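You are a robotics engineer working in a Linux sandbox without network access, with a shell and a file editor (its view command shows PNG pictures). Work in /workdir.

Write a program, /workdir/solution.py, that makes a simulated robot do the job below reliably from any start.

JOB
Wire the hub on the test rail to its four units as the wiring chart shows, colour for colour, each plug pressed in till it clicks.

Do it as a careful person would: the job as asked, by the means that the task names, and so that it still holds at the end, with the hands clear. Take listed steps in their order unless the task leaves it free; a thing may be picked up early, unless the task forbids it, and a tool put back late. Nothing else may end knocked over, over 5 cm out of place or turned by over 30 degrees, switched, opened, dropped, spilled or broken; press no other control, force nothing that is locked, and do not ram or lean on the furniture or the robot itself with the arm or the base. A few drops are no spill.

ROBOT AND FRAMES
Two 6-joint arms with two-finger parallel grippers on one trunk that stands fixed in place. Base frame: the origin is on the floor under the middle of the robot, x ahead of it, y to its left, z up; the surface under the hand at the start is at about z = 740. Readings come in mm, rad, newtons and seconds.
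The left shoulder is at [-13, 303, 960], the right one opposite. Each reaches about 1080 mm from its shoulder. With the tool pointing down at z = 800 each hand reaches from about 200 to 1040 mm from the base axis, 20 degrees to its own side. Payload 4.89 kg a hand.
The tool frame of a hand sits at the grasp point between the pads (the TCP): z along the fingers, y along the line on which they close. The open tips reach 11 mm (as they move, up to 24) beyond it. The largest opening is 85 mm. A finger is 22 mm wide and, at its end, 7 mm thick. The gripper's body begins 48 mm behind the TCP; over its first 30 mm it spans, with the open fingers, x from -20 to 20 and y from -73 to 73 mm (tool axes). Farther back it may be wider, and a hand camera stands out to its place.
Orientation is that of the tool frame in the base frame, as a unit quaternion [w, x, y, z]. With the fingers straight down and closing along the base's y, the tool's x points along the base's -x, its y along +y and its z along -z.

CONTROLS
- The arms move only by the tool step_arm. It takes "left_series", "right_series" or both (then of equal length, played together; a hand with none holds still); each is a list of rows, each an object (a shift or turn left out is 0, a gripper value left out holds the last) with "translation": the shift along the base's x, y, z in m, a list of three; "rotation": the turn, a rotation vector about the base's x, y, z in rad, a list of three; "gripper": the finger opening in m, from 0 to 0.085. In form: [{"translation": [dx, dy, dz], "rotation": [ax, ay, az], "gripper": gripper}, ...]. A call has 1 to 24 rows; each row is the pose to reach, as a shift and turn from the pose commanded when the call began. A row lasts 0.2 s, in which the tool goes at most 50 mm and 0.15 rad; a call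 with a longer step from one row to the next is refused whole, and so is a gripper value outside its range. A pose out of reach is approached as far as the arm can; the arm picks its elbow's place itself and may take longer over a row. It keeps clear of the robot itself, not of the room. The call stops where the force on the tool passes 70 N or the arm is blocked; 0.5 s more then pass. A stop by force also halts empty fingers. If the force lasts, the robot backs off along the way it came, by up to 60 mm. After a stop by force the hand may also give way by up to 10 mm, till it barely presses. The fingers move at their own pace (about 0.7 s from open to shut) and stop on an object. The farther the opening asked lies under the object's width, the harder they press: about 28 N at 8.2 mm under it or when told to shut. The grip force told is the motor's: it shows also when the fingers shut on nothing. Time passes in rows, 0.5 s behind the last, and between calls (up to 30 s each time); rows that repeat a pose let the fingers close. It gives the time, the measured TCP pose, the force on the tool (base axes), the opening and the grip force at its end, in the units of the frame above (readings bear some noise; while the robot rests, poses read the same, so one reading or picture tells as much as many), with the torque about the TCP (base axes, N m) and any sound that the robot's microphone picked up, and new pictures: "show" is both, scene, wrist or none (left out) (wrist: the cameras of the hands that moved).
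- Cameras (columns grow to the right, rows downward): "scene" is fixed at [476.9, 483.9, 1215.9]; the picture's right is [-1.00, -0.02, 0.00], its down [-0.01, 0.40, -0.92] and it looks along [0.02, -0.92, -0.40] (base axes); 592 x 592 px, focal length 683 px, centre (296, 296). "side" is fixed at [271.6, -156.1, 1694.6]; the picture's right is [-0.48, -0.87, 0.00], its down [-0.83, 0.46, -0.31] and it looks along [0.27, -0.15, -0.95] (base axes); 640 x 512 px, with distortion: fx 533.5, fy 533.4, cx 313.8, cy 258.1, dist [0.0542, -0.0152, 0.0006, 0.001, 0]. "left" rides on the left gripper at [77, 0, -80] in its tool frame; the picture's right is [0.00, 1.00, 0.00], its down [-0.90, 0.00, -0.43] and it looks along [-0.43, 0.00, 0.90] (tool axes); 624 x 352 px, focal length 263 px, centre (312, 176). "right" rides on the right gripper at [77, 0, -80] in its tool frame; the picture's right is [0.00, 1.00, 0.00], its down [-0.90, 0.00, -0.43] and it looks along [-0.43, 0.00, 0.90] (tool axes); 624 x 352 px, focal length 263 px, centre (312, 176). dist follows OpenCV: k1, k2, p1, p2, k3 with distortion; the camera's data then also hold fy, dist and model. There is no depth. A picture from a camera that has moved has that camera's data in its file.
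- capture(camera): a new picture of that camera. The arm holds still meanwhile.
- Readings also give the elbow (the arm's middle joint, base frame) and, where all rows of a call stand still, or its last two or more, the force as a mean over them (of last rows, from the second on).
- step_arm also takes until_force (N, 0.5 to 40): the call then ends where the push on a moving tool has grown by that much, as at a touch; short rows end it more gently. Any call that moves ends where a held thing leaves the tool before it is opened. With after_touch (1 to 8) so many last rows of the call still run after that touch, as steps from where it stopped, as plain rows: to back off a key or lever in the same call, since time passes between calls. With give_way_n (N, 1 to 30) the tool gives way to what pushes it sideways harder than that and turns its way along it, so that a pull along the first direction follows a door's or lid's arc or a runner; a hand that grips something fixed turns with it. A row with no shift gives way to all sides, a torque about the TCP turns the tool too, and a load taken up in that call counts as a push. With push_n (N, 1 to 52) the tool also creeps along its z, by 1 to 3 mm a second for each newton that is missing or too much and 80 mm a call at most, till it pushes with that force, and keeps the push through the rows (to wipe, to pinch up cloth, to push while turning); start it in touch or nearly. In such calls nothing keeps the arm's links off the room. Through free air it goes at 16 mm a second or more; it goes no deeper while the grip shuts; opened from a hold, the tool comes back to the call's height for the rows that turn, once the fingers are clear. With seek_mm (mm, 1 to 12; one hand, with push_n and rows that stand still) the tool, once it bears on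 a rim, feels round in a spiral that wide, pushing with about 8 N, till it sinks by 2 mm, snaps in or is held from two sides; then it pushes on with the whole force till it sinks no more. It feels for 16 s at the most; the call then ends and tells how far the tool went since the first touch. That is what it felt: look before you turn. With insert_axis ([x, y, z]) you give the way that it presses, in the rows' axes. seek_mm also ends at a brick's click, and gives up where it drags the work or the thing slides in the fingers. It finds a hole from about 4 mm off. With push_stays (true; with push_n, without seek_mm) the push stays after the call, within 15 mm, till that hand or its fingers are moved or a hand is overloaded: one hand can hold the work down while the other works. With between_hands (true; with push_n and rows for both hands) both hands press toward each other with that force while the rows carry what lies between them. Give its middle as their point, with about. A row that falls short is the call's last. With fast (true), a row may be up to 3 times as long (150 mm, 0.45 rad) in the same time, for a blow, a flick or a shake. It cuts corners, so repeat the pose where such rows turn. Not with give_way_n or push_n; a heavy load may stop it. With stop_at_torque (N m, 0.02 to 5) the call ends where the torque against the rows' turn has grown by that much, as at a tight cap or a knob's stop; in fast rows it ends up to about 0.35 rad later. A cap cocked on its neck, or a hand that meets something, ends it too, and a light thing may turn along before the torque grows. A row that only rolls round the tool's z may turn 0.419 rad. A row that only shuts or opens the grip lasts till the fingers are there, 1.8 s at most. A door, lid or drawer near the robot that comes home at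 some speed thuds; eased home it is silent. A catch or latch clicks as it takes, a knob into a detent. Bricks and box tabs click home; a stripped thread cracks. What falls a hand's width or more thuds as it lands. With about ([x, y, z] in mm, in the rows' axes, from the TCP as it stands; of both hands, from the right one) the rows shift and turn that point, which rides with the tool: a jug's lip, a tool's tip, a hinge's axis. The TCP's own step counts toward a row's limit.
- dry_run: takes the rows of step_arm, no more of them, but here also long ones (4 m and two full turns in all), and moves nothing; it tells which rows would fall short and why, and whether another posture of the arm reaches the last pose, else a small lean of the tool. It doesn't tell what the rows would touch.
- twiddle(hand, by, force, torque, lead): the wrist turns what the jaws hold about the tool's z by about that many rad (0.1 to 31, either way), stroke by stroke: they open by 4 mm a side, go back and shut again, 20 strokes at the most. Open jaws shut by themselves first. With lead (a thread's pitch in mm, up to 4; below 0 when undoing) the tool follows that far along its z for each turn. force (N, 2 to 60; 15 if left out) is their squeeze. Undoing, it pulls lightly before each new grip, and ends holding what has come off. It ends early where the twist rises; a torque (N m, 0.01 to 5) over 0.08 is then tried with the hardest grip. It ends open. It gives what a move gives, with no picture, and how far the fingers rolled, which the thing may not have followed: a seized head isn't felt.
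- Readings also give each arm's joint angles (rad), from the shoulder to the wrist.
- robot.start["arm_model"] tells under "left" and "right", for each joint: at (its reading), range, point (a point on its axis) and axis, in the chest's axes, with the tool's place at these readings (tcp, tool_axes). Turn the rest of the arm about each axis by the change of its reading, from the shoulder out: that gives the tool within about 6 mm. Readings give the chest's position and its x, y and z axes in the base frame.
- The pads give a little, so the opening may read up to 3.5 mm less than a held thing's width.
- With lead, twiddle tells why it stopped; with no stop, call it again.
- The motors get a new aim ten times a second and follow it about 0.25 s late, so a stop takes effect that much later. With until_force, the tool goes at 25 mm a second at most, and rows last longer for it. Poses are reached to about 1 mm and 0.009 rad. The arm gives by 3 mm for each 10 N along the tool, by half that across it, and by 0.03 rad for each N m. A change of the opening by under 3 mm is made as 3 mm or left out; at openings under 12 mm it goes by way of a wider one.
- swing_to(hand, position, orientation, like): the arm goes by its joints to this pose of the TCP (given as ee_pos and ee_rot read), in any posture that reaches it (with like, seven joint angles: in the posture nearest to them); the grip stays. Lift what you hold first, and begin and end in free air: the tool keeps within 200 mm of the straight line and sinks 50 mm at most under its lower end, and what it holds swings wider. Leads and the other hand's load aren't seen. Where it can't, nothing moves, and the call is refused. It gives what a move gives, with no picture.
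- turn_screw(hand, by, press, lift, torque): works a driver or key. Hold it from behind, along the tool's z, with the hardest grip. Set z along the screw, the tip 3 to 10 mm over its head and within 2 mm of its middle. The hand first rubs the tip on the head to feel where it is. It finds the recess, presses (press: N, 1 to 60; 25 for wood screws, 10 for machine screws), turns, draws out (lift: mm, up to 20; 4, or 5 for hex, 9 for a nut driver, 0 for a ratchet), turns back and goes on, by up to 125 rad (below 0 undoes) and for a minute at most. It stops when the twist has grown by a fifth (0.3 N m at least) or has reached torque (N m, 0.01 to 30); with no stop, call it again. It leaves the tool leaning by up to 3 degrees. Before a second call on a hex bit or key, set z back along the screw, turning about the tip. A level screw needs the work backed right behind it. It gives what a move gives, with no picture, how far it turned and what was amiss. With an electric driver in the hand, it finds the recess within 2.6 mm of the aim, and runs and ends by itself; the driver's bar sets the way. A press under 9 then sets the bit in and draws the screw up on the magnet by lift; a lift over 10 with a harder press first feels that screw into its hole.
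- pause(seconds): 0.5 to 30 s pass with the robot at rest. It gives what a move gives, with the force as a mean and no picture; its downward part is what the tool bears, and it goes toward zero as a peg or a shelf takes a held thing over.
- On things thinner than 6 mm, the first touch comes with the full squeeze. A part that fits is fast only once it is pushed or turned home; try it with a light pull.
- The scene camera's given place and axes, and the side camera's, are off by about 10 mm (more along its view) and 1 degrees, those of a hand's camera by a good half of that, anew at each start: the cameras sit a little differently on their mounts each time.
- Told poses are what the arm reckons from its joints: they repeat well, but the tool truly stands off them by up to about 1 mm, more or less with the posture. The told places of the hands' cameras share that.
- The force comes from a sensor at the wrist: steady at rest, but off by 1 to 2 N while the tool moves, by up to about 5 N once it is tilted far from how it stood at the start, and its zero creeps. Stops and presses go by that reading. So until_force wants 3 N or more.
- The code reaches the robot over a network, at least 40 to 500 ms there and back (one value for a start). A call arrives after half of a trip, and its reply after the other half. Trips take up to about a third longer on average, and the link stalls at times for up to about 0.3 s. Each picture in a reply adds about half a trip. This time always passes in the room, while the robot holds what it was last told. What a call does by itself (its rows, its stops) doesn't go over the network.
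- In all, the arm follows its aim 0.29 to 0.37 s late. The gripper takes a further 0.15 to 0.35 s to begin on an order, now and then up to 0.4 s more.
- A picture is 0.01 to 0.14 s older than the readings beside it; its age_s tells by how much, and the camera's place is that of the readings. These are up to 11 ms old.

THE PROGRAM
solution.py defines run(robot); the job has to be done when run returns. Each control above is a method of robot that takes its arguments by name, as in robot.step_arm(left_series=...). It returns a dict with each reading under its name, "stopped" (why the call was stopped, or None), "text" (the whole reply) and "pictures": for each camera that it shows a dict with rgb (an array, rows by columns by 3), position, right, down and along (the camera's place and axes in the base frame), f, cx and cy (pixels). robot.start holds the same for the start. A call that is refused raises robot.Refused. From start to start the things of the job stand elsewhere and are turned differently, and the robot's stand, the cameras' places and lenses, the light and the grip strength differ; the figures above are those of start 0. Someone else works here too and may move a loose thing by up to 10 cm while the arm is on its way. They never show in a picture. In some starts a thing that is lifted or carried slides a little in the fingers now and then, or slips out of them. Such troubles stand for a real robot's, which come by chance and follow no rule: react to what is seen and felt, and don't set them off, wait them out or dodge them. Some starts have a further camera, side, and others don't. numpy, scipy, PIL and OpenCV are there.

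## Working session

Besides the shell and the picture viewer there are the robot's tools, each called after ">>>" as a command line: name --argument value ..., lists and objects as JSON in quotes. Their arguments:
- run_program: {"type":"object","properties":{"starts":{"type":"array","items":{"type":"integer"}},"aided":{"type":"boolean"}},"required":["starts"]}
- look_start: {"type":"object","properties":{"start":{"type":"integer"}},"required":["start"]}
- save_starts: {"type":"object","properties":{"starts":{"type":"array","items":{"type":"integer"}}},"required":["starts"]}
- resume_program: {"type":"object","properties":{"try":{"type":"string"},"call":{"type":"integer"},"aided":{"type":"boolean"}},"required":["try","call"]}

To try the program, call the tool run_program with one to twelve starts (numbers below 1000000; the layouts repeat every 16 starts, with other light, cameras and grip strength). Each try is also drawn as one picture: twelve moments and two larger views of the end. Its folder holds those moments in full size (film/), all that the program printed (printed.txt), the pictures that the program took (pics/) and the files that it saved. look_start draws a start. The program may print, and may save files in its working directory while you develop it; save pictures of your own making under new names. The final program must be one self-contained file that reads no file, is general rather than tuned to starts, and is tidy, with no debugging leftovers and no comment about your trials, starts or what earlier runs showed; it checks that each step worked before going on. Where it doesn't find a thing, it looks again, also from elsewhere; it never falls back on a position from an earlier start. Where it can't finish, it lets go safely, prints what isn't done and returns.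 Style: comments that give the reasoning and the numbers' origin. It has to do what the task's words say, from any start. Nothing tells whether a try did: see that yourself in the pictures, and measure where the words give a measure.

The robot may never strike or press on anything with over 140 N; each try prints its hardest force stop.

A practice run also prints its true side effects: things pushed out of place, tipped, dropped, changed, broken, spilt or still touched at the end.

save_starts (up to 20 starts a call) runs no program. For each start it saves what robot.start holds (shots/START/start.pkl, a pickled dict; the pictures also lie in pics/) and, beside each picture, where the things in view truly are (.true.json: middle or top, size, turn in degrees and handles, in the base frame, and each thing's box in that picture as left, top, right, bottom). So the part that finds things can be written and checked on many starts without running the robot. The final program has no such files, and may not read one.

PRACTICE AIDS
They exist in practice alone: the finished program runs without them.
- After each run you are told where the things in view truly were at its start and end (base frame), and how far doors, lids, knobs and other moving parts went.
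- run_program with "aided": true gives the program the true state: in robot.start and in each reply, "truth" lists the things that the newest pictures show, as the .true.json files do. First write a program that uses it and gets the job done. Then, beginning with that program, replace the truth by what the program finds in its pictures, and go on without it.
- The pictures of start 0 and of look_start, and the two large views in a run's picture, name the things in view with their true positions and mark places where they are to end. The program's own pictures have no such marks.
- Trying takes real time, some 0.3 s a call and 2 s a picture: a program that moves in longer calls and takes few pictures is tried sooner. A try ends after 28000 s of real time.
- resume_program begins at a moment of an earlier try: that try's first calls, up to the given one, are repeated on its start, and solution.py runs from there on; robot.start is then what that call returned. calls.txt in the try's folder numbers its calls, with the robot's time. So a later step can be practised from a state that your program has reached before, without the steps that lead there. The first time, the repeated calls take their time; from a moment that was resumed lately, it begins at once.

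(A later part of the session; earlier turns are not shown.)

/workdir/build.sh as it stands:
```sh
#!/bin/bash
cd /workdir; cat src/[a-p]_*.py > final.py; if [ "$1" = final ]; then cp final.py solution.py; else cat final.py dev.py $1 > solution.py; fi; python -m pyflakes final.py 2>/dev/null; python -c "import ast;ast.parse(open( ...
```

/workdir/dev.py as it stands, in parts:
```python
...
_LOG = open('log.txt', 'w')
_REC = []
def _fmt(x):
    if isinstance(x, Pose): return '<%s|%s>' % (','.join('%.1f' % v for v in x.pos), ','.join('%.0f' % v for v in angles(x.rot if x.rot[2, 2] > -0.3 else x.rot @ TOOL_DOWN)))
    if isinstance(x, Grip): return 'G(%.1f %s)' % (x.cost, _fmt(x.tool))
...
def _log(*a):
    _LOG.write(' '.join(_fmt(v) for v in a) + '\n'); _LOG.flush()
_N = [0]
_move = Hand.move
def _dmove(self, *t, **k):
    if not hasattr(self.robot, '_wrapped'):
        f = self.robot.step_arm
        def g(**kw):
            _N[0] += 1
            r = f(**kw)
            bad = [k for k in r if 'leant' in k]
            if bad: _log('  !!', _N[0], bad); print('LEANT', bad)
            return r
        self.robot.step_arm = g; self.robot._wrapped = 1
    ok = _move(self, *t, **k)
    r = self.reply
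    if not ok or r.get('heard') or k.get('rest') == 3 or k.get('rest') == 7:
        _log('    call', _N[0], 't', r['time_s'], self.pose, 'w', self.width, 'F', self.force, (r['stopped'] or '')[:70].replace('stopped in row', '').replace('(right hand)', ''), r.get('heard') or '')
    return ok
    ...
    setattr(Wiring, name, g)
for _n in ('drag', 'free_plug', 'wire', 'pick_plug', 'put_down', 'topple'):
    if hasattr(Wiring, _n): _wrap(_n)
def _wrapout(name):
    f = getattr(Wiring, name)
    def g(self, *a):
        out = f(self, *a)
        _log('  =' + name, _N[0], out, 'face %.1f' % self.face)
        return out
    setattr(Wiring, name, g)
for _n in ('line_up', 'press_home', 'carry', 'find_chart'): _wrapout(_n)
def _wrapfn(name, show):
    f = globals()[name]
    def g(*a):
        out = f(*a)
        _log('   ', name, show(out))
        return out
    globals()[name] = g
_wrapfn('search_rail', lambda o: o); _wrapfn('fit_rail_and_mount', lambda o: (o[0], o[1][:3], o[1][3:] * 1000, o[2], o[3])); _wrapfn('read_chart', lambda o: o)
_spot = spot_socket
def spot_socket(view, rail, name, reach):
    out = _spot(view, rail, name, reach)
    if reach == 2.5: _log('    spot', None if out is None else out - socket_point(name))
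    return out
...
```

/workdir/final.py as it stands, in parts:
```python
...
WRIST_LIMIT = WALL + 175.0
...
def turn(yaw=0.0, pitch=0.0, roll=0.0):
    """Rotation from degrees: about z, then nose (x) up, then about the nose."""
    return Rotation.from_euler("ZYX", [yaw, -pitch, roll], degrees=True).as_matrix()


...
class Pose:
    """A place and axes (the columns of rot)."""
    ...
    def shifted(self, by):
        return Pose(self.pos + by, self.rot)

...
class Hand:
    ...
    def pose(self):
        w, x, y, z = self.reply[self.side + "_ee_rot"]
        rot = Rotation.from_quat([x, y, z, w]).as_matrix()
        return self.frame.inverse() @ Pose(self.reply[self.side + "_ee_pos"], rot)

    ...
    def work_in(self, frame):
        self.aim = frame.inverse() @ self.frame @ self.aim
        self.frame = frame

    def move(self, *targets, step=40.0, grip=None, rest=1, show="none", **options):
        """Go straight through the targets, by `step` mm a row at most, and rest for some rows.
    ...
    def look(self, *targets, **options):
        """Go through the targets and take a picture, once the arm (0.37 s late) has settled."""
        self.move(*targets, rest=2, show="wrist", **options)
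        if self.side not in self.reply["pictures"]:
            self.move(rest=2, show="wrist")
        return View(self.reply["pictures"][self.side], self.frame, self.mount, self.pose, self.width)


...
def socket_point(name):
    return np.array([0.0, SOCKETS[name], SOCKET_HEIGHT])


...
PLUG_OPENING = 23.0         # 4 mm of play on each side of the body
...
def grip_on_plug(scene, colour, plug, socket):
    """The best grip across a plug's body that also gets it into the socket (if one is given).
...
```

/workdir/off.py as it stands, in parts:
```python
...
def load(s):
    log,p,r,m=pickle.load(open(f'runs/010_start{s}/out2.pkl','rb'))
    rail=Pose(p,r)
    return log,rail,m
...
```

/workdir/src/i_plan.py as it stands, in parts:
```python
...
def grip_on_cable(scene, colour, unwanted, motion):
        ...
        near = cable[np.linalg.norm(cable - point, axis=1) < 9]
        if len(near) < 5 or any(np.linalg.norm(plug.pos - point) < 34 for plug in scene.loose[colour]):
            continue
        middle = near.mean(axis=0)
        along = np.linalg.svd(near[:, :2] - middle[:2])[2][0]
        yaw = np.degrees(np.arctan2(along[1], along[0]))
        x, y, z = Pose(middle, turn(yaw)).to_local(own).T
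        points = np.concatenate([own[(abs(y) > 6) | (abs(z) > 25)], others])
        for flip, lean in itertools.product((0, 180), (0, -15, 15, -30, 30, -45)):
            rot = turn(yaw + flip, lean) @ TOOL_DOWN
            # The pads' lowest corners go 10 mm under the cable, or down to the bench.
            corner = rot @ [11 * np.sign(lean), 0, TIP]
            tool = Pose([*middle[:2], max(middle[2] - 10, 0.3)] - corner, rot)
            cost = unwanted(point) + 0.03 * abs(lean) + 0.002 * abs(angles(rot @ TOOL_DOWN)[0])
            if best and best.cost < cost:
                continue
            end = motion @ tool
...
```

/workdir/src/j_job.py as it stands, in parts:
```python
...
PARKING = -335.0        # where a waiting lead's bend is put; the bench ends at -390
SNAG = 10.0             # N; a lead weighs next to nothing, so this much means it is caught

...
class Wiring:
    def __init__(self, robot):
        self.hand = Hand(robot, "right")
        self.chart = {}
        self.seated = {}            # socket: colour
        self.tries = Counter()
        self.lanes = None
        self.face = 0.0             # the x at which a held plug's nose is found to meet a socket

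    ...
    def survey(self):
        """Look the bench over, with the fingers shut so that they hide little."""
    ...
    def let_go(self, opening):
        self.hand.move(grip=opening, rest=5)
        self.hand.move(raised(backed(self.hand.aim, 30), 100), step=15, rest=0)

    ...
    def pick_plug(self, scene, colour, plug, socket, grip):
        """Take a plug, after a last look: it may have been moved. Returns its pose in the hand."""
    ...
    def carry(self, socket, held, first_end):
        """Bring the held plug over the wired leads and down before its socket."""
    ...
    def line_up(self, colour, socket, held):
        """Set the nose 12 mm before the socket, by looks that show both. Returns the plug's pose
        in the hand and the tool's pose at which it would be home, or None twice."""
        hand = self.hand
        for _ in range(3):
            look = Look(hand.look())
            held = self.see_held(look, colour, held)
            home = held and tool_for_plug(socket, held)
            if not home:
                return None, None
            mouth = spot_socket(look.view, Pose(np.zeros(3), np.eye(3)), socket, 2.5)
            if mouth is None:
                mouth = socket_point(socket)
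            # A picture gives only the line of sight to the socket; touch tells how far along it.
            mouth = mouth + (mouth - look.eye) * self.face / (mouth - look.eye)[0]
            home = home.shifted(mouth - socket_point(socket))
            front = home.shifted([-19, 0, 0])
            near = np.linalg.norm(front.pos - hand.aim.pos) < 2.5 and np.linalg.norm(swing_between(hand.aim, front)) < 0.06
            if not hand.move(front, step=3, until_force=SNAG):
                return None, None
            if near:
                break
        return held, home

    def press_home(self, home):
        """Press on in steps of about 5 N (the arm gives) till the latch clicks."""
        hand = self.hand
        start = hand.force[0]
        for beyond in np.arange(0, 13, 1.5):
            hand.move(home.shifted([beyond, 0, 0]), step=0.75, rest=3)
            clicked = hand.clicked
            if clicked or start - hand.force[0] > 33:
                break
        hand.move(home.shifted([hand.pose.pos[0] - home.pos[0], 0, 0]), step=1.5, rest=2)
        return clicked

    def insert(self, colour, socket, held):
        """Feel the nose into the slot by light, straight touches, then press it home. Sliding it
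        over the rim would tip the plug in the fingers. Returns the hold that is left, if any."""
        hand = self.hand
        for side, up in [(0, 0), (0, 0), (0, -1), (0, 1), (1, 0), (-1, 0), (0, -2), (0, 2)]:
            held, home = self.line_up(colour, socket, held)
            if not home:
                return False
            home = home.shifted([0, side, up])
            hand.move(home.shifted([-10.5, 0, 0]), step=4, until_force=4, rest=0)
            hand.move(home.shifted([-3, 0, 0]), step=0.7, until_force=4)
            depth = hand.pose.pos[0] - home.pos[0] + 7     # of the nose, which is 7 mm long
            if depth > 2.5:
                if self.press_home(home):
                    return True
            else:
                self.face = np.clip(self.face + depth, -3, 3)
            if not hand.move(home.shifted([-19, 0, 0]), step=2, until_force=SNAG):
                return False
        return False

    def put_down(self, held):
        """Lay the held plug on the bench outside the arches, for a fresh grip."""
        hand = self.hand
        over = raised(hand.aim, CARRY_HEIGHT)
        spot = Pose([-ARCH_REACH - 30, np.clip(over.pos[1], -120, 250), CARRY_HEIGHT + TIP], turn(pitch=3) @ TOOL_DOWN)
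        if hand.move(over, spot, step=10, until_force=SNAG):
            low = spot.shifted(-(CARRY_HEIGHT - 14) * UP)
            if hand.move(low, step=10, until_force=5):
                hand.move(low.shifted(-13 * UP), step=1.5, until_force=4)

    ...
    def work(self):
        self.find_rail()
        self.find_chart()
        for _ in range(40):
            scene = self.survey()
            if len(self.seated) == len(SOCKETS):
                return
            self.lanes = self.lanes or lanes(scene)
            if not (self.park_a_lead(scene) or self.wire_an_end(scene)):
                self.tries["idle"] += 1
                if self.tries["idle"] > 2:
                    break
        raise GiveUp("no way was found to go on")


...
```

```bash
cd /workdir
python - <<'E'
import re
s=open('src/j_job.py').read()
a=s.index('    def press_home(self, home):'); b=s.index('    def put_down(self, held):')
s=s[:a]+'''    def press_home(self, home):
        """Push the nose in, in steps of up to 5 N (the arm gives), till the latch clicks.

        The slot takes it with a force that rises to 15 N over 4.5 mm, while the rim doesn't yield.
        Each step also gives way to the sideways force, so the slot's bevel centres the nose."""
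        hand = self.hand
        hand.move(home.shifted([-10, 0, 0]), step=3, rest=3)
        zero, touch, force = hand.force, None, np.zeros(3)
        while hand.aim.pos[0] < home.pos[0] + 12 and not hand.clicked:
            hand.move(hand.aim.shifted([1.5, *(0.2 * force[1:] * (touch is not None))]), rest=3)
            force = hand.force - zero
            if touch is None and -force[0] > 2:
                touch = hand.pose.pos[0]
            if -force[0] > 19 or (-force[0] > 11.5 and hand.pose.pos[0] < touch + 0.7):
                break
        clicked = hand.clicked
        hand.move(hand.aim.shifted([hand.pose.pos[0] - hand.aim.pos[0], 0, 0]), step=1.5, rest=2)
        return clicked

    def insert(self, colour, socket, held):
        """Try for the slot, which takes the nose from 1 mm off, at the aim and then round it."""
        hand = self.hand
        for side, up in [(0, 0), (0, -1), (0, 1), (1, 0), (-1, 0), (0, 0)]:
            held, home = self.line_up(colour, socket, held)
            if not home:
                return False
            if self.press_home(home.shifted([0, side, up])):
                return True
            if not hand.move(hand.aim.shifted([-8, 0, 0]), home.shifted([-19, 0, 0]), step=2, until_force=SNAG):
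                return False
        return False

'''+s[b:]
s=s.replace('''            # A picture gives only the line of sight to the socket; touch tells how far along it.
            mouth = mouth + (mouth - look.eye) * self.face / (mouth - look.eye)[0]
''','''            # A picture gives only the line of sight to the socket; touch tells how far along it.
            mouth = mouth + (mouth - look.eye) * self.face / (mouth - look.eye)[0]
''')
s=s.replace("self.face = 0.0 ","self.face = 0.7 ")
open('src/j_job.py','w').write(s)
d=open('dev.py').read()
d=d.replace("if not ok or r.get('heard') or k.get('rest') == 3 or k.get('rest') == 7:","if k.get('rest') == 3 and _FEED is not None: _FEED.append((self.pose.pos, self.force))\n    elif not ok or r.get('heard') or k.get('rest') == 7:")
d=d.replace("_N = [0]\n","_N = [0]; _FEED = None\n")
d=d.replace("for _n in ('line_up', 'press_home', 'carry', 'find_chart'): _wrapout(_n)","""for _n in ('line_up', 'carry', 'find_chart'): _wrapout(_n)
_press = Wiring.press_home
def _dpress(self, home):
    global _FEED
    _FEED = []
    out = _press(self, home)
    z = _FEED[0][1]
    _log('  =press', _N[0], 'CLICK' if out else 'miss', ' '.join('%.1f:%.0f' % (p[0] - home.pos[0], z[0] - f[0]) for p, f in _FEED if z[0] - f[0] > 2), 'yz', (_FEED[-1][0] - home.pos)[1:], (_FEED[-1][1] - z)[1:], 'w', self.hand.width)
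    _FEED = None
    return out
Wiring.press_home = _dpress""")
d=d.replace("""    if reach == 2.5: _log('    spot', None if out is None else out - socket_point(name))""","""    if reach == 2.5 and (out is None or abs(out - socket_point(name)).max() > 0.8): _log('    spot', None if out is None else out - socket_point(name))""")
open('dev.py','w').write(d)
E
cat > x3.py <<'E'

def _run(robot):
    job = Wiring(robot); H = job.hand
    H.work_in(Pose([686.54, -269.46, 740.75], turn(np.degrees(0.00077))))
    H.mount = np.array([-5.63415, -1.34862, -4.37424, 0.00592, 0.00571, -0.00035]); H.wrist_limit = WRIST_LIMIT
    scene = job.survey()
    plug = min(scene.loose['blue'], key=lambda p: p.pos[1])
    grip = grip_on_plug(scene, 'blue', plug, 'TELEMETRY')
    held = job.pick_plug(scene, 'blue', plug, 'TELEMETRY', grip)
    job.carry('TELEMETRY', held, True)
    print(job.insert('blue', 'TELEMETRY', held))
    job.let_go(PLUG_OPENING)
    job.survey()
E
./build.sh x3.py
```

```text
(no output)
```

>>> resume_program --try "013_start0" --call 123 --aided true

```text
start 0: the program ran to its end; ended at 445 s after 40 calls; force stops 0; side effects: none; picture: runs/017_start0/film.png
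truly, at the start (base frame, mm): red signal lead middle [569.0, -298.0, 743.0]; red lead plug middle [663.0, -274.0, 745.0], turned -90.0 degrees; red lead plug middle [663.0, -322.0, 745.0], turned -90.0 degrees; yellow signal lead middle [551.0, -53.0, 743.0]; yellow lead plug middle [646.0, -34.0, 745.0], turned -93.0 degrees; yellow lead plug middle [644.0, -82.0, 745.0], turned -93.0 degrees; green signal lead middle [533.0, -487.0, 743.0]; green lead plug middle [616.0, -438.0, 745.0], turned -73.0 degrees; green lead plug middle [629.0, -484.0, 745.0], turned -73.0 degrees; blue signal lead middle [564.0, -174.0, 743.0]; blue lead plug middle [661.0, -174.0, 745.0], turned -105.0 degrees; blue lead plug middle [648.0, -221.0, 745.0], turned -105.0 degrees; tail servo middle [587.0, 78.0, 762.0], turned 0.0 degrees; tail servo middle [587.0, 130.0, 762.0], turned 0.0 degrees; servo arm middle [487.0, 181.0, 759.0], turned -90.0 degrees; thumb nut middle [487.0, 235.0, 764.0], turned -90.0 degrees
truly, at the end (base frame, mm): red signal lead middle [420.0, -302.0, 743.0]; red lead plug middle [522.0, -291.0, 745.0], turned -95.0 degrees; red lead plug middle [502.0, -342.0, 745.0], turned -97.0 degrees; yellow signal lead middle [410.0, -54.0, 743.0]; yellow lead plug middle [503.0, -4.0, 745.0], turned -83.0 degrees; yellow lead plug middle [501.0, -108.0, 745.0], turned -98.0 degrees; green signal lead middle [404.0, -379.0, 743.0]; green lead plug middle [496.0, -356.0, 745.0], turned -103.0 degrees; green lead plug middle [491.0, -448.0, 745.0], turned -111.0 degrees; blue signal lead middle [540.0, -412.0, 765.0]; blue lead plug middle [467.0, -271.0, 746.0], turned 20.0 degrees; blue lead plug middle [679.0, -475.0, 794.0], turned -90.0 degrees; servo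 arm middle [487.0, 289.0, 759.0], turned -90.0 degrees; thumb nut middle [487.0, 235.0, 764.0], turned -90.0 degrees; clamp bar middle [487.0, 385.0, 746.0], turned -90.0 degrees; wiring chart middle [845.0, -331.0, 873.0], turned -91.0 degrees
True
```

```bash
cd /workdir && cat runs/017_start0/log.txt | cut -c1-200
```

```text
SURVEY call 8 looks 0 t 362.10 cpu 7 seated 0  
   [r [<-186.8,-71.9,4.4|-14,-1,-1> <-180.2,27.2,4.6|3,-2,-1>]] [y [<-183.5,266.1,5.0|7,-1,1> <-185.8,162.6,4.9|-8,-0,2>]] [g [<-196.3,-178.3,4.4|-21,-0,-2> <-191.6,-86.3,4.6|-14,-1,1>]] [b [<-184.0,1
 >pick_plug 8  blue <-195.5,43.5,4.7|-12,-0,0> TELEMETRY G(5.0 <-201.9,49.8,28.0|-12,3,-12>)
    call 15 t 383.70 <-201.6,50.1,27.4|-12,2,-12> w 15.60 F [-1.7, -0.7, 4.6]  
 <pick_plug <-6.6,0.0,23.5|0,-3,-13>
  =carry 18 True face 0.7
  =line_up 20 [<-6.7,1.0,23.8|-0,-2,-8> <-15.0,-200.6,76.6|1,2,-12>] face 0.7
  =press 30 CLICK -7.3:2 -6.4:4 -6.2:7 -5.9:12 -5.5:14 -3.8:12 -0.1:10 yz [0.4, 0.3] [-0.4, 0.4] w 15.60
SURVEY call 40 looks 9 t 445.30 cpu 6 seated 0  
   [r [<-164.5,-20.9,4.6|-6,-1,-1>]] [y [<-185.9,162.6,4.7|-8,-1,-0> <-183.4,266.1,5.0|7,-1,0>]] [g [<-196.4,-177.9,4.6|-22,-0,-3> <-191.1,-86.1,4.9|-13,-0,-1>]] [b [<-219.5,-0.8,6.2|110,-9,-1> <-184.
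END real 64.80
```

```bash
cd /workdir && python - <<'E'
s=open('src/j_job.py').read()
s=s.replace("for _ in range(40):","for _ in range(ROUNDS):").replace("SNAG = 10.0 ","ROUNDS = 40             # of looking and acting; a smooth job takes 13\nSNAG = 6.0 ")
open('src/j_job.py','w').write(s)
s=open('src/i_plan.py').read()
s=s.replace("(0, -15, 15, -30, 30, -45)","(-15, 15, -30, 30, -45)")
open('src/i_plan.py','w').write(s)
d=open('dev.py').read()
d=d.replace("_REC = []\n","_REC = []\nROUNDS = 22\n")
d=d.replace("('drag', 'free_plug', 'wire', 'pick_plug', 'put_down', 'topple')","('drag', 'free_plug', 'wire', 'put_down', 'topple')").replace("('line_up', 'carry', 'find_chart')","('line_up', 'carry', 'pick_plug')").replace(", 'face %.1f' % self.face","")
d=d.replace("_wrapfn('search_rail', lambda o: o); ","")
d=d.replace("elif not ok or r.get('heard') or k.get('rest') == 7:","elif (not ok and k.get('step') != 0.8) or r.get('heard') or k.get('rest') == 7:")
open('dev.py','w').write(d)
E
./build.sh; cat > lg.sh <<'E'
#!/bin/bash
cut -c1-${2:-260} runs/$1/log.txt | sed 's/: the force on the tool changed.*//; s/\.0\b//g'
E
chmod +x lg.sh
```

```text
(no output)
```

>>> run_program --starts '[0]' --aided true

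```text
start 0: the program ran to its end; ended at 1971 s after 851 calls; force stops 0; side effects: none; picture: runs/018_start0/film.png
truly, at the start (base frame, mm): red signal lead middle [569.0, -298.0, 743.0]; red lead plug middle [663.0, -274.0, 745.0], turned -90.0 degrees; red lead plug middle [663.0, -322.0, 745.0], turned -90.0 degrees; yellow signal lead middle [551.0, -53.0, 743.0]; yellow lead plug middle [646.0, -34.0, 745.0], turned -93.0 degrees; yellow lead plug middle [644.0, -82.0, 745.0], turned -93.0 degrees; green signal lead middle [533.0, -487.0, 743.0]; green lead plug middle [616.0, -438.0, 745.0], turned -73.0 degrees; green lead plug middle [629.0, -484.0, 745.0], turned -73.0 degrees; blue signal lead middle [564.0, -174.0, 743.0]; blue lead plug middle [661.0, -174.0, 745.0], turned -105.0 degrees; blue lead plug middle [648.0, -221.0, 745.0], turned -105.0 degrees; tail servo middle [587.0, 78.0, 762.0], turned 0.0 degrees; tail servo middle [587.0, 130.0, 762.0], turned 0.0 degrees; servo arm middle [487.0, 181.0, 759.0], turned -90.0 degrees; thumb nut middle [487.0, 235.0, 764.0], turned -90.0 degrees
truly, at the end (base frame, mm): red signal lead middle [611.0, -157.0, 781.0]; red lead plug middle [679.0, -252.0, 794.0], turned -91.0 degrees; red lead plug middle [679.0, -65.0, 794.0], turned -89.0 degrees; yellow signal lead middle [606.0, -218.0, 783.0]; yellow lead plug middle [679.0, -287.0, 794.0], turned -90.0 degrees; yellow lead plug middle [679.0, -145.0, 794.0], turned -89.0 degrees; green signal lead middle [596.0, -305.0, 779.0]; green lead plug middle [679.0, -219.0, 794.0], turned -88.0 degrees; green lead plug middle [679.0, -394.0, 794.0], turned -94.0 degrees; blue signal lead middle [592.0, -397.0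, 780.0]; blue lead plug middle [677.0, -321.0, 795.0], turned -91.0 degrees; blue lead plug middle [679.0, -475.0, 794.0], turned -90.0 degrees; wiring chart middle [845.0, -331.0, 873.0], turned -91.0 degrees; servo arm middle [487.0, 289.0, 759.0], turned -90.0 degrees; thumb nut middle [487.0, 235.0, 764.0], turned -90.0 degrees; clamp bar middle [487.0, 385.0, 746.0], turned -90.0 degrees
Not done: no way was found to go on - still empty: HUB 4
```

```bash
cd /workdir && ./lg.sh 018_start0
```

```text
    fit_rail_and_mount [<686.6,-269.5,740.4|0,-0,0> [-5.7, -1.8, -4.1] [5, 5.9, -0.3] 50 0.11]
    read_chart {'red': ['RECEIVER', 'HUB 2'], 'yellow': ['AIRSPEED', 'HUB 3'], 'green': ['HUB 1', 'COMPASS'], 'blue': ['HUB 4', 'TELEMETRY']}
SURVEY call 17 looks 8 t 47.10 cpu 5 seated 0  
   [r [<-24.7,-52.5,4.7|-0,-0,-1> <-24.6,-4.4,4.9|-0,0,-2>]] [y [<-43.4,187.6,5.2|-3,-1,-0> <-40.5,235.5,5.3|-3,-1,0>]] [g [<-71.4,-168.4,4|16,-1,-2> <-57.6,-214.4,4|16,-1,-1>]] [b [<-26.2,95.6,5.2|-15,-1,-0> <-38.6,49.3,5|-15,-1,-1>]]
 >drag 17 G(1.2 <-199.6,215.8,26.6|-87,-30,0>) <-120.3,6.4,0|4,-0,0>
    call 23 t 67.80 <-199.9,216.2,26.4|-87,-30,0> w 3.20 F [0.5, -0.8, 0.7]  
SURVEY call 35 looks 15 t 98.10 cpu 5 seated 0  
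   [r [<-24.7,-52.3,4.5|-0,-0,-1> <-24.7,-4.2,4.6|-0,-1,-0>]] [y [<-177,183.8,4.6|-2,-1,1> <-173.5,235.7,4.8|0,-2,1>]] [g [<-71.5,-168.2,4.2|16,-1,-2> <-57.8,-214.3,4.1|16,-1,-0>]] [b [<-26.3,95.9,4.8|-15,-1,0> <-38.6,49.5,4.6|-15,0,-0>]]
 >drag 35 G(1.2 <-185.8,113.8,26.6|79,-30,-0>) <-125.3,32.1,0|15,-0,0>
    call 41 t 118.50 <-185.3,113.4,26.2|80,-30,0> w 2.80 F [-0.4, 0.4, -0.4]  
SURVEY call 53 looks 22 t 149.60 cpu 6 seated 0  
   [r [<-24.8,-52.4,4.7|-0,-0,-1> <-24.5,-4.3,5.1|-0,0,0>]] [y [<-177,183.7,4.8|-2,-1,-0> <-173.4,235.5,5|1,-3,-0>]] [g [<-71.4,-168.1,4.5|16,-1,-0> <-57.7,-214.2,4.3|16,-2,-0>]] [b [<-175.1,118.1,4.8|-1,-1,-2> <-173.8,65.1,4.7|-4,-2,-1>]]
 >drag 53 G(1.1 <-182.4,-28.9,26.3|-84,-15,0>) <-151.8,18.3,0|-0,-0,0>
    call 59 t 170.30 <-182.2,-28.8,25.8|-84,-15,0> w 2.80 F [0.3, -0.6, 0.2]  
SURVEY call 71 looks 29 t 201.10 cpu 5 seated 0  
   [r [<-175.2,-40.4,4.7|-4,-3,-2> <-178.6,13.6,4.4|-2,-2,-2>]] [y [<-177,183.6,4.6|-2,-2,0> <-173.4,235.7,4.7|1,-2,1>]] [g [<-57.8,-214,4.7|16,-1,-1> <-71.4,-168.1,4.6|16,-1,-3>]] [b [<-175.4,118.2,4.4|-1,-3,-1> <-173.8,65,4.3|-4,-2,-2>]]
 >drag 71 G(1.1 <-214,-231.1,26.6|-77,30,0>) <-65,61.5,0|-16,-0,0>
    call 77 t 221.60 <-213.6,-232.1,26|-77,30,-0> w 3.20 F [-0.8, 0.5, -0.3]  
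SURVEY call 89 looks 36 t 254.10 cpu 6 seated 0  
   [r [<-175.3,-40.4,4.5|-4,-3,-2> <-178.6,13.8,4.5|-2,-1,-1>]] [y [<-177,183.7,4.7|-2,-1,0> <-173.5,235.6,4.8|1,-2,0>]] [g [<-184.6,-129,4.3|-22,-1,-2> <-188.9,-178.2,4.3|-23,-1,-3>]] [b [<-175.2,118.2,4.6|-1,-1,-2> <-173.9,65.1,4.4|-4,-2,-1>]]
 >drag 89 G(1.2 <-333.8,-108.6,26.6|88,-30,0>) <-45.7,96.1,0|17,-0,0>
    call 95 t 275.50 <-333.5,-108.8,26.1|88,-30,0> w 2.80 F [-0.8, 0.1, -0.3]  
SURVEY call 107 looks 43 t 301.80 cpu 6 seated 0  
   [r [<-175.2,-40.4,4.6|-4,-1,-0> <-178.6,13.8,4.4|-2,-1,-1>]] [y [<-177,183.8,4.5|-2,-1,-0> <-173.4,235.7,4.6|0,-1,0>]] [g [<-186,-122.8,4.5|-23,-1,-2> <-189.2,-174.1,4.5|-23,-1,-3>]] [b [<-175.2,118.2,4.6|-1,-2,-1> <-173.8,65.1,4.3|-4,-2,-1>]]
 >drag 107 G(1.2 <-332.8,-97.4,26.6|71,-30,-0>) <-46.2,93.7,0|18,-0,0>
    call 113 t 323.10 <-333.8,-97.8,26.1|71,-30,0> w 2.80 F [-0.1, 0.3, -0.7]  
SURVEY call 125 looks 50 t 349.00 cpu 5 seated 0  
   [r [<-175.2,-40.2,4.8|-4,-2,-2> <-178.6,13.8,4.4|-2,-1,-2>]] [y [<-176.9,183.7,4.9|-2,-2,-0> <-173.4,235.7,4.9|1,-3,0>]] [g [<-184.5,-119,4.4|-20,-1,-2> <-185.3,-171.8,4.6|-20,-1,-3>]] [b [<-175.3,118.3,4.6|-1,-3,-1> <-173.8,65.2,4.5|-4,-2,-1>]]
 >wire 125  red <-178.6,13.8,4.4|-2,-1,-2> HUB 2 G(0.2 <-185.9,14.6,25.1|-2,2,-2>)
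    call 133 t 369.40 <-185.3,14.3,24.5|-2,2,-2> w 15.20 F [0.2, -0.1, 0.6]  
  =pick_plug 133 <-6.4,0,20.2|0,-3,-2>
  =carry 135 True
  =line_up 137 [<-7.2,0.1,20.8|-0,-1,-2> <-15,17.9,74.2|-0,1,-2>]
  =press 148 CLICK -6:3 -5.6:6 -5.1:8 -5:12 -3:12 -2.6:14 0.6:9 yz [0, -0.6] [-0.9, -0.7] w 15.20
SURVEY call 158 looks 59 t 421.50 cpu 6 seated 1  0.62
   [r [<-111,-98.3,4.8|-65,-1,-1>]] [y [<-176.8,183.6,5|-2,-1,0> <-173.3,235.4,5.1|0,-1,0>]] [g [<-184.4,-119,4.9|-20,-1,-2> <-185.3,-171.8,4.8|-20,-1,-3>]] [b [<-175.2,118.1,4.8|-1,-2,-1> <-173.7,65.3,4.8|-3,-2,1>]]
 >wire 158  red <-111,-98.3,4.8|-65,-1,-1> RECEIVER G(0.2 <-113.8,-91.4,25|-65,2,-1>)
    call 166 t 444.90 <-113.5,-92.3,24.4|-65,2,-1> w 15.20 F [0.4, -0.1, 0.6]  
  =pick_plug 166 <-6.8,0,19.5|-0,-2,-2>
  =carry 168 True
  =line_up 170 [<-7.6,0.4,21.6|0,-2,-3> <-15.5,205.8,74.7|0,2,-3>]
  =press 181 CLICK -6.2:3 -5.1:4 -4.6:7 -3.7:9 -3.3:10 -2.1:14 1:9 yz [-0.1, -1.2] [0.6, -2.1] w 14.80
SURVEY call 191 looks 68 t 504.00 cpu 5 seated 2  0.61 0.66
   [y [<-177,183.6,4.8|-2,-2,-1> <-173.3,235.6,5.1|0,-1,1>]] [g [<-184.5,-119.1,4.7|-20,-1,-2> <-185.4,-171.9,4.6|-20,-1,-2>]] [b [<-175.2,118.3,4.7|-1,-2,-1> <-173.9,65.2,4.6|-4,-2,-1>]]
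 >wire 191  yellow <-177,183.6,4.8|-2,-2,-1> AIRSPEED G(0.2 <-184.1,184.1,24.7|-2,1,-1>)
    call 199 t 525.30 <-182.9,184.1,24.1|-1,1,-0> w 14.80 F [-0.2, 0.1, 1]  
  =pick_plug 199 <-5.7,0,19.3|0,-2,-3>
  =carry 201 True
  =line_up 203 [<-7.6,0.4,21.4|-1,-0,-4> <-15,126.6,74.4|-1,1,-4>]
  =press 214 miss -5.1:3 -4.6:5 -4.3:9 -4.2:13 -4.1:18 -4:21 yz [-0.2, -0.5] [0.6, 1.4] w 14.80
  =line_up 217 [<-7.3,0.6,21.6|-1,-1,-4> <-14.9,126.2,74.7|-1,1,-4>]
  =press 228 miss -5.4:3 -4.9:5 -4.7:9 -4.3:13 -4.2:17 -4.2:20 yz [0.2, 0.2] [-1.5, 2.4] w 14.80
  =line_up 231 [<-7.3,0.6,21.4|-1,-1,-4> <-14.9,126.1,74.7|-1,1,-4>]
  =press 239 miss -6:5 -6:9 -5.9:12 yz [-0.3, -0.1] [-0.8, 0.4] w 14.80
  =line_up 242 [<-7.5,0.8,21.2|-1,-1,-5> <-15.2,126.2,74.6|-1,1,-5>]
  =press 253 miss -5.4:3 -4.7:6 -4.5:10 -4.3:13 -4.2:18 -4.2:22 yz [-0.4, -0.9] [0.2, 2.6] w 14.80
  =line_up 256 [<-6.8,0.8,21.2|-1,-2,-4> <-14.6,126.1,74.4|-1,2,-4>]
  =press 264 miss -6.5:6 -6.5:9 -6.3:16 yz [-0.2, 0.1] [-1.2, 2.7] w 14.80
  =line_up 267 [<-7.2,0.7,21.4|-1,-2,-4> <-15.1,126,74.6|-1,2,-4>]
  =press 278 miss -5.8:3 -5.6:8 -5.5:11 -4.5:13 -4.3:17 -4.2:20 yz [0.2, -0.7] [0.5, 1.2] w 14.80
 >put_down 279 <-5.7,0,19.3|0,-2,-3>
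    call 282 t 689.70 <-170.6,127.5,34.1|0,3,-0> w 14.80 F [-0.1, -0.4, 1.2]  6 
SURVEY call 292 looks 82 t 709.70 cpu 6 seated 2  0.61 0.65
   [y [<-165.9,235.1,5.2|24,0,1> <-162.8,127.8,15.2|-4,4,-4>]] [g [<-185.3,-171.9,4.8|-20,-1,-3> <-184.4,-119.2,4.8|-20,-1,-2>]] [b [<-174,65.1,4.5|-4,-2,-1> <-172.1,116.5,3|-5,-7,-83>]]
 >wire 292  green <-184.4,-119.2,4.8|-20,-1,-2> HUB 1 G(0.2 <-191,-116,25.3|-20,2,-2>)
    call 300 t 732.20 <-190.9,-116.7,24.6|-19,2,-2> w 15.20 F [0.1, -0.2, 0.5]  
  =pick_plug 300 <-6.5,0,19.9|-0,-2,-2>
  =carry 302 True
  =line_up 304 [<-8.2,0.3,21.9|-0,-1,-3> <-16,52,75.4|-0,1,-3>]
  =press 315 CLICK -6.3:3 -5.1:4 -4.1:8 -3.8:10 -2.7:11 -1.9:14 1.1:11 yz [0.3, -1.1] [-0.6, -1.3] w 15.20
SURVEY call 325 looks 91 t 791.60 cpu 5 seated 3  0.62 0.64 0.64
   [y [<-165.8,235.2,5.1|24,-1,0> <-162.6,127.8,15.4|-4,4,-4>]] [g [<-198.9,-92.4,5.1|-104,-1,0>]] [b [<-171.7,116.5,3.4|-6,-6,-83> <-174.7,64.4,3|-6,-9,-81>]]
 >wire 325  green <-198.9,-92.4,5.1|-104,-1,0> COMPASS G(0.2 <-197.1,-85.2,24.7|-104,2,0>)
    call 333 t 814.80 <-196.9,-86,24.6|-104,2,0> w 15.20 F [0.3, -0.4, 1.1]  
  =pick_plug 333 <-6.6,0,19.6|-0,-3,-1>
  =carry 335 True
  =line_up 337 [<-7.6,0.1,21.6|0,-2,0> <-15.5,-125,75.1|0,2,0>]
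  =press 347 CLICK -6:3 -5.2:5 -4.8:7 -4.5:13 -2.8:12 0.3:9 yz [-0.9, -1.3] [0.9, 0.1] w 14.80
SURVEY call 357 looks 100 t 866.10 cpu 5 seated 4  0.61 0.66 0.63 0.59
   [y [<-165.8,235.1,5.2|24,-0,-0> <-162.4,127.7,15.6|-4,4,-3>]] [b [<-173.6,65.1,4.8|-4,-1,-1> <-171.7,116.5,3.2|-5,-6,-83>]]
 >wire 357  blue <-173.6,65.1,4.8|-4,-1,-1> TELEMETRY G(1.6 <-180.4,70.9,28.2|-3,2,-13>)
    call 364 t 886.10 <-180.6,70.2,26.5|-2,1,-13> w 15.90 F [-0.1, -0.5, 2.4]  
  =pick_plug 364 <-6.6,0,22.5|0,-2,-15>
  =carry 367 True
  =line_up 369 [<-6.8,0.3,22.9|0,-1,-8> <-14.6,-200.6,75.7|0,1,-12>]
  =press 380 miss -6.9:4 -6:7 -5.7:9 -3.9:12 -3.6:13 -3.5:19 -3.2:21 yz [-0.2, 0.4] [-1.3, 2.7] w 15.60
    call 381 t 932.00 <-18.1,-200.8,75.9|0,1,-12> w 15.60 F [0.6, 0.1, -3.4]  3 
 >put_down 381 <-6.6,0,22.5|0,-2,-15>
    call 382 t 933.10 <-18.3,-200.3,79.4|0,1,-12> w 15.60 F [-4, 0.5, 4]  2 
SURVEY call 392 looks 109 t 952.90 cpu 4 seated 4  0.62 0.66 0.64 0.60
   [y [<-162.5,127.7,15.3|-4,4,-3> <-165.7,235.2,4.9|24,1,-0>]] [b [<-196.6,-58,4.6|98,-3,-2> <-30,-190.6,5.1|11,-1,-2>]]
 >drag 392 G(1.1 <-198,-223.5,26.6|-49,30,0>) <-34.8,83.9,0|-51,-0,0>
    call 398 t 971.20 <-198.9,-223.5,26.2|-49,30,0> w 2.80 F [-0.7, -0.1, 0.3]  
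SURVEY call 411 looks 116 t 1011.80 cpu 4 seated 4  0.62 0.67 0.64 0.61
   [y [<-162.5,127.7,15.3|-4,4,-4> <-165.9,235.4,4.9|24,-0,0>]] [b [<-199.9,-4.1,4.6|-34,-2,0> <-182.8,60.8,4.6|-27,-2,-1>]]
 >wire 411  yellow <-162.5,127.7,15.3|-4,4,-4> AIRSPEED G(0.2 <-171.4,129.5,30.6|-4,7,-4>)
    call 418 t 1029.80 <-171.1,129.9,30.2|-2,7,-4> w 15.20 F [-0, -0.4, 0.1]  
  =pick_plug 418 <-7.1,0,15.8|0,-1,-4>
  =carry 420 True
    spot [0, 1.2, -0.1]
  =line_up 422 [<-7.9,1.2,18.3|-2,-1,-5> <-15.4,126.7,71.8|-2,1,-5>]
  =press 432 miss -7:2 -5:4 -5:7 -4.7:13 -4.6:15 -4.4:20 yz [0.4, -0.8] [0.6, 2.3] w 14.80
  =line_up 435 [<-8.6,0.5,19.2|-1,-0,-3> <-16,126.1,72.4|-1,0,-3>]
  =press 446 miss -5:3 -4.6:6 -4.1:10 -3.9:13 -3.7:19 -3.6:22 yz [0.2, -0.2] [0.8, 1.4] w 14.80
  =line_up 449 [<-8.8,0.6,19.6|-0,0,-3> <-16,125.7,73|-0,-0,-3>]
  =press 457 miss -5.2:2 -5.2:7 -5.1:12 yz [0.7, 0.2] [1.2, 2.4] w 14.80
  =line_up 460 [<-9.5,0.3,20|-0,0,-2> <-16.8,125.8,73.4|-0,-0,-2>]
  =press 469 miss -4.4:6 -4.4:10 -4.3:15 yz [0.3, -0.2] [0.3, 2.7] w 14.80
    spot [0, 0.9, -0.1]
  =line_up 472 [<-9.7,0.3,20.2|-0,1,-3> <-16.7,126.6,73.8|-0,-1,-3>]
  =press 481 miss -4.3:6 -4.2:9 -4.2:12 yz [0.4, -0.2] [-0.8, 2.3] w 14.80
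    spot [0, 1.3, -0.3]
  =line_up 484 [<-9.7,0.9,20.4|-0,1,-3> <-16.8,126.6,73.8|-0,-1,-3>]
  =press 494 miss -4.4:3 -4.3:8 -4.3:11 -4.2:16 yz [0.6, -0.2] [0.9, 2] w 14.80
 >put_down 495 <-7.1,0,15.8|0,-1,-4>
SURVEY call 508 looks 130 t 1206.00 cpu 4 seated 4  0.62 0.67 0.63 0.61
   [y [<-161.8,128.4,4.3|-2,-2,-0> <-165.1,235.3,4.9|24,-0,0>]] [b [<-199.9,-4.3,4.5|-34,-1,-0> <-182.8,60.7,4.4|-27,-1,-1>]]
 >wire 508  yellow <-161.8,128.4,4.3|-2,-2,-0> AIRSPEED G(0.2 <-168.8,128.8,24.6|-2,1,-0>)
    call 516 t 1225.60 <-168.4,128.1,24.1|-1,1,-0> w 15.20 F [0.6, 0, 0.9]  
  =pick_plug 516 <-7.1,0,19.7|0,-1,-2>
  =carry 518 True
  =line_up 520 [<-8.1,0.2,20.6|-1,-1,-3> <-15.6,126.3,73.9|-1,1,-3>]
  =press 530 miss -5.7:2 -5.1:4 -4.6:7 -4.5:13 -4.4:16 -4.3:19 yz [-0.1, -0.8] [-1.6, 2.5] w 14.80
  =line_up 533 [<-8.2,0.6,20.6|-1,0,-4> <-15.4,126.8,74.2|-1,-0,-4>]
  =press 544 miss -5.7:3 -5.2:5 -4.7:6 -4.5:12 -4.3:15 -4.2:19 -4.1:24 yz [-0, 0.2] [0, 3.3] w 14.80
  =line_up 547 [<-7.9,0.4,20.9|-1,-0,-4> <-15.3,126.6,74.4|-1,0,-4>]
  =press 555 miss -6:6 -5.9:9 -5.8:14 yz [0.4, -0.5] [1, 0.8] w 14.80
  =line_up 558 [<-8,0.4,21|-1,-0,-4> <-15.3,126.3,74.5|-1,0,-4>]
  =press 569 miss -6.7:2 -5.3:6 -4.9:9 -4.4:12 -4.1:15 -4:17 -3.9:23 yz [-0.9, -0.7] [0.2, 1.8] w 14.80
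  =line_up 572 [<-7.8,0.7,21|-1,-0,-4> <-15.2,126.4,74.3|-1,0,-4>]
  =press 583 miss -5.9:2 -5.4:5 -4.9:9 -4.7:12 -4.5:15 -4.4:18 -4.2:24 yz [1, -0.7] [-2.8, 2.8] w 14.80
  =line_up 586 [<-8.1,0.6,21.1|-1,-0,-4> <-15.5,125.9,74.6|-1,0,-4>]
  =press 597 miss -4.9:3 -4.4:5 -4.3:9 -4.2:13 -4.1:18 -4:20 yz [0.4, -1.1] [0.8, 1.7] w 14.80
 >put_down 598 <-7.1,0,19.7|0,-1,-2>
SURVEY call 611 looks 144 t 1410.60 cpu 4 seated 4  0.61 0.69 0.64 0.60
   [y [<-164.3,234.4,4.9|24,-1,-0> <-162.1,127.9,4.7|-2,-2,-1>]] [b [<-199.7,-4.3,5.1|-34,-1,0> <-182.9,60.9,4.7|-27,-2,-2>]]
 >wire 611  blue <-199.7,-4.3,5.1|-34,-1,0> TELEMETRY G(1.5 <-203.1,3.7,27.9|-33,2,-12>)
    call 618 t 1429.50 <-203.9,3.4,25.9|-33,1,-12> w 15.90 F [0.6, -0.5, 4]  
  =pick_plug 618 <-7.2,0,21.6|0,-2,-13>
  =carry 621 True
  =line_up 623 [<-6.9,0.5,22.6|0,-2,-7> <-14.9,-200.9,75.4|0,2,-11>]
  =press 631 miss -6.7:3 -6.2:5 -6.2:9 -6.1:15 yz [-0.1, 0] [-0.7, 4.2] w 15.60
  =line_up 634 [<-7.4,0.2,23|-0,-1,-7> <-15,-200.9,75.9|-0,1,-11>]
  =press 644 miss -6.7:3 -5.7:5 -5.6:10 -5.5:14 -5.2:19 -5.1:21 yz [-0.2, -0.2] [-1.1, 2.4] w 15.20
  =line_up 646 [None None]
 >put_down 646 <-7.2,0,21.6|0,-2,-13>
    call 649 t 1508.50 <-169.7,-120.4,27.5|-0,3,0> w 15.20 F [0.8, -0.6, 0.4]  9 
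SURVEY call 659 looks 155 t 1529.00 cpu 3 seated 4  0.62 0.66 0.64 0.60
   [y [<-161.9,127.8,4.8|-2,-1,-1> <-164.2,234.4,4.9|24,-1,-0>]] [b [<-162.3,-119.2,4.5|7,-1,-2> <-191.1,-39.6,4.5|30,-2,-1>]]
 >wire 659  yellow <-161.9,127.8,4.8|-2,-1,-1> AIRSPEED G(0.2 <-169.3,128.3,24.9|-2,2,-1>)
    call 667 t 1548.10 <-169.7,128.7,24.2|-2,2,-1> w 14.80 F [0.3, -0.5, 0.5]  
  =pick_plug 667 <-7.5,0,19.6|-0,-3,-4>
  =carry 669 True
  =line_up 671 [<-8.4,0.5,20.5|-0,-2,-3> <-16.6,126.3,73.7|-0,2,-3>]
  =press 682 CLICK -6.8:2 -5.6:4 -5.3:10 -5.1:14 -3.2:14 -2.8:16 0.7:11 yz [-0.7, -0.5] [1.5, -1.1] w 14.80
SURVEY call 692 looks 164 t 1599.70 cpu 3 seated 5  0.62 0.67 0.64 0.60 0.78
   [y [<-149.9,247.3,5.6|82,-1,-1>]] [b [<-162.3,-119.2,4.6|7,-1,-1> <-191.1,-39.5,4.7|30,-1,-2>]]
 >wire 692  yellow <-149.9,247.3,5.6|82,-1,-1> HUB 3 G(0.2 <-151.2,239.8,24.9|82,2,-1>)
    call 700 t 1620.30 <-151.5,238.5,24.6|82,2,-1> w 14.80 F [0.5, -0.7, -0.2]  
  =pick_plug 700 <-7.2,0,19.2|-0,-4,-2>
  =carry 702 True
  =line_up 704 [<-8.6,0.2,21.1|-0,-1,-1> <-16.4,-16.6,74.3|-0,1,-1>]
  =press 715 CLICK -5.9:3 -5.6:6 -5.1:9 -3.8:11 -3.3:11 -2.6:14 0.6:9 yz [-0, -0.4] [-1.1, -1.3] w 14.80
SURVEY call 725 looks 173 t 1678.00 cpu 2 seated 6  0.62 0.68 0.64 0.58 0.75 0.65
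   [b [<-162.4,-119.2,4.7|7,-2,-1> <-191.1,-39.5,4.9|30,-1,-1>]]
 >wire 725  blue <-162.4,-119.2,4.7|7,-2,-1> TELEMETRY G(1.6 <-170,-114.7,28|7,1,-13>)
    call 732 t 1695.10 <-169.8,-115.7,26.7|8,1,-13> w 15.90 F [-0.3, 0.1, 2.8]  
  =pick_plug 732 <-6.5,0,22.6|1,-1,-14>
  =carry 734 True
  =line_up 736 [<-7.1,0.4,22.8|0,-1,-8> <-14.7,-200.8,75.7|0,1,-12>]
  =press 747 miss -6.9:3 -6.3:5 -5.8:7 -5.7:11 -4.3:14 -3.9:15 -3.3:17 -3:21 yz [-0.2, 0.4] [-1.3, 2.6] w 15.60
    call 748 t 1732.50 <-18,-201.1,75.9|0,0,-11> w 15.60 F [0, 0.1, -2.3]  3 
 >put_down 748 <-6.5,0,22.6|1,-1,-14>
    call 749 t 1733.60 <-18.1,-200.9,79.1|0,1,-11> w 15.60 F [-3.4, 0.5, 3.5]  2 
SURVEY call 759 looks 182 t 1753.40 cpu 2 seated 6  0.62 0.67 0.64 0.58 0.75 0.66
   [b [<-180.1,-56.8,4.7|91,-2,-2> <-30,-192.3,4.7|10,-1,-2>]]
 >drag 759 G(1 <-197.1,-223,26.6|-48,30,-0>) <-36.5,99.6,0|-48,-0,0>
    call 765 t 1769.80 <-197.5,-223.2,26.2|-48,30,-0> w 3.20 F [-0.8, 0.3, -0]  
SURVEY call 778 looks 189 t 1810.10 cpu 2 seated 6  0.62 0.65 0.64 0.57 0.74 0.65
   [b [<-208.8,-14.6,4.7|-38,-0,-0> <-187.1,47.2,4.8|-33,-1,-0>]]
 >wire 778  blue <-208.8,-14.6,4.7|-38,-0,-0> TELEMETRY G(1.7 <-211.7,-6,28.1|-37,3,-12>)
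    call 786 t 1827.90 <-211.1,-6.5,26.9|-38,3,-12> w 15.90 F [0.3, -0.7, 0.3]  
  =pick_plug 786 <-6.5,0,23.1|-0,-3,-13>
  =carry 789 True
  =line_up 791 [<-6.3,0.5,23.2|0,-2,-8> <-14.5,-200.7,76.1|1,2,-12>]
  =press 802 CLICK -7.5:2 -6.4:4 -6:7 -5.6:9 -4.3:11 -3.6:13 -2:13 0:11 yz [-0.2, 0.7] [-0.5, 0.2] w 15.60
SURVEY call 812 looks 198 t 1889.70 cpu 2 seated 7  0.62 0.66 0.64 0.57 0.81 0.66 0.58
   [b [<-204.8,-60.1,4.5|105,-2,-2>]]
 >wire 812  blue <-204.8,-60.1,4.5|105,-2,-2> HUB 4 G(0.2 <-203.7,-67.1,25.2|106,1,-2>)
    call 820 t 1909.10 <-204.3,-67.5,24.4|106,1,-2> w 15.20 F [0.6, -0.6, 0.3]  
  =pick_plug 820 <-7.1,0,19.8|0,-3,-1>
  =carry 822 True
  =line_up 824 [<-7.9,0.5,22.3|-0,-0,-3> <-15.3,-50,75.5|-0,0,-3>]
  =press 832 miss -5.7:6 -5.6:10 -5.5:15 yz [0.2, 0.2] [-1.3, 3.3] w 15.20
  =line_up 835 [<-8.4,0.7,22.4|-1,1,-3> <-15.5,-50.3,75.8|-1,-0,-3>]
  =press 847 miss -5.1:3 -4.2:5 -3.6:9 -2.5:10 -2.1:12 -1.7:18 -0.4:20 yz [0.4, -0.6] [0.7, 0.6] w 15.20
    call 848 t 1965.70 <-16.1,-49.8,73.8|-1,-1,-3> w 15.20 F [-0.1, -0.3, -2.9]  3 
 >put_down 848 <-7.1,0,19.8|0,-3,-1>
    call 849 t 1966.70 <-16.3,-49.8,74.3|-1,-0,-3> w 15.20 F [-0.8, -0.6, -0.7]  2 
END real 1182.50
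```

```bash
cd /workdir
python - <<'E'
import pickle,glob
for f in glob.glob('runs/010_*/out2.pkl'):
    log=pickle.load(open(f,'rb'))[0]
    print(f,[(l['right_grip_width'],l['right_gripper_force']) for l in log[2:5]])
E
grep -h "shut\|lift" runs/012_start0/printed.txt | cut -c1-160 | head
```

```text
runs/010_start25/out2.pkl [(0.0, 25.4), (0.0, 24.8), (0.0, 24.7)]
runs/010_start6/out2.pkl [(0.0, 23.6), (0.0, 23.5), (0.0, 23.5)]
runs/010_start28/out2.pkl [(0.0, 31.1), (0.0, 31.3), (0.0, 31.1)]
runs/010_start19/out2.pkl [(0.0, 22.4), (0.0, 21.9), (0.0, 22.7)]
runs/010_start15/out2.pkl [(0.0, 26.4), (0.0, 25.8), (0.0, 25.8)]
runs/010_start11/out2.pkl [(0.0, 32.7), (0.0, 32.6), (0.0, 32.9)]
shut 16.2 [ 644.5 -214.5  767.2] w 15.9 27.6 F [-0.4  0.3  0.4] None None [] ([648.0, -221.0, 745.0], -105.0, 90, [740.0, 750.0])
shut 60.8 [ 660.6 -318.5  767.3] w 15.9 27.9 F [-0.6  0.5  0. ] None None [] ([663.0, -324.0, 745.0], -90.0, 90, [740.0, 750.0])
```

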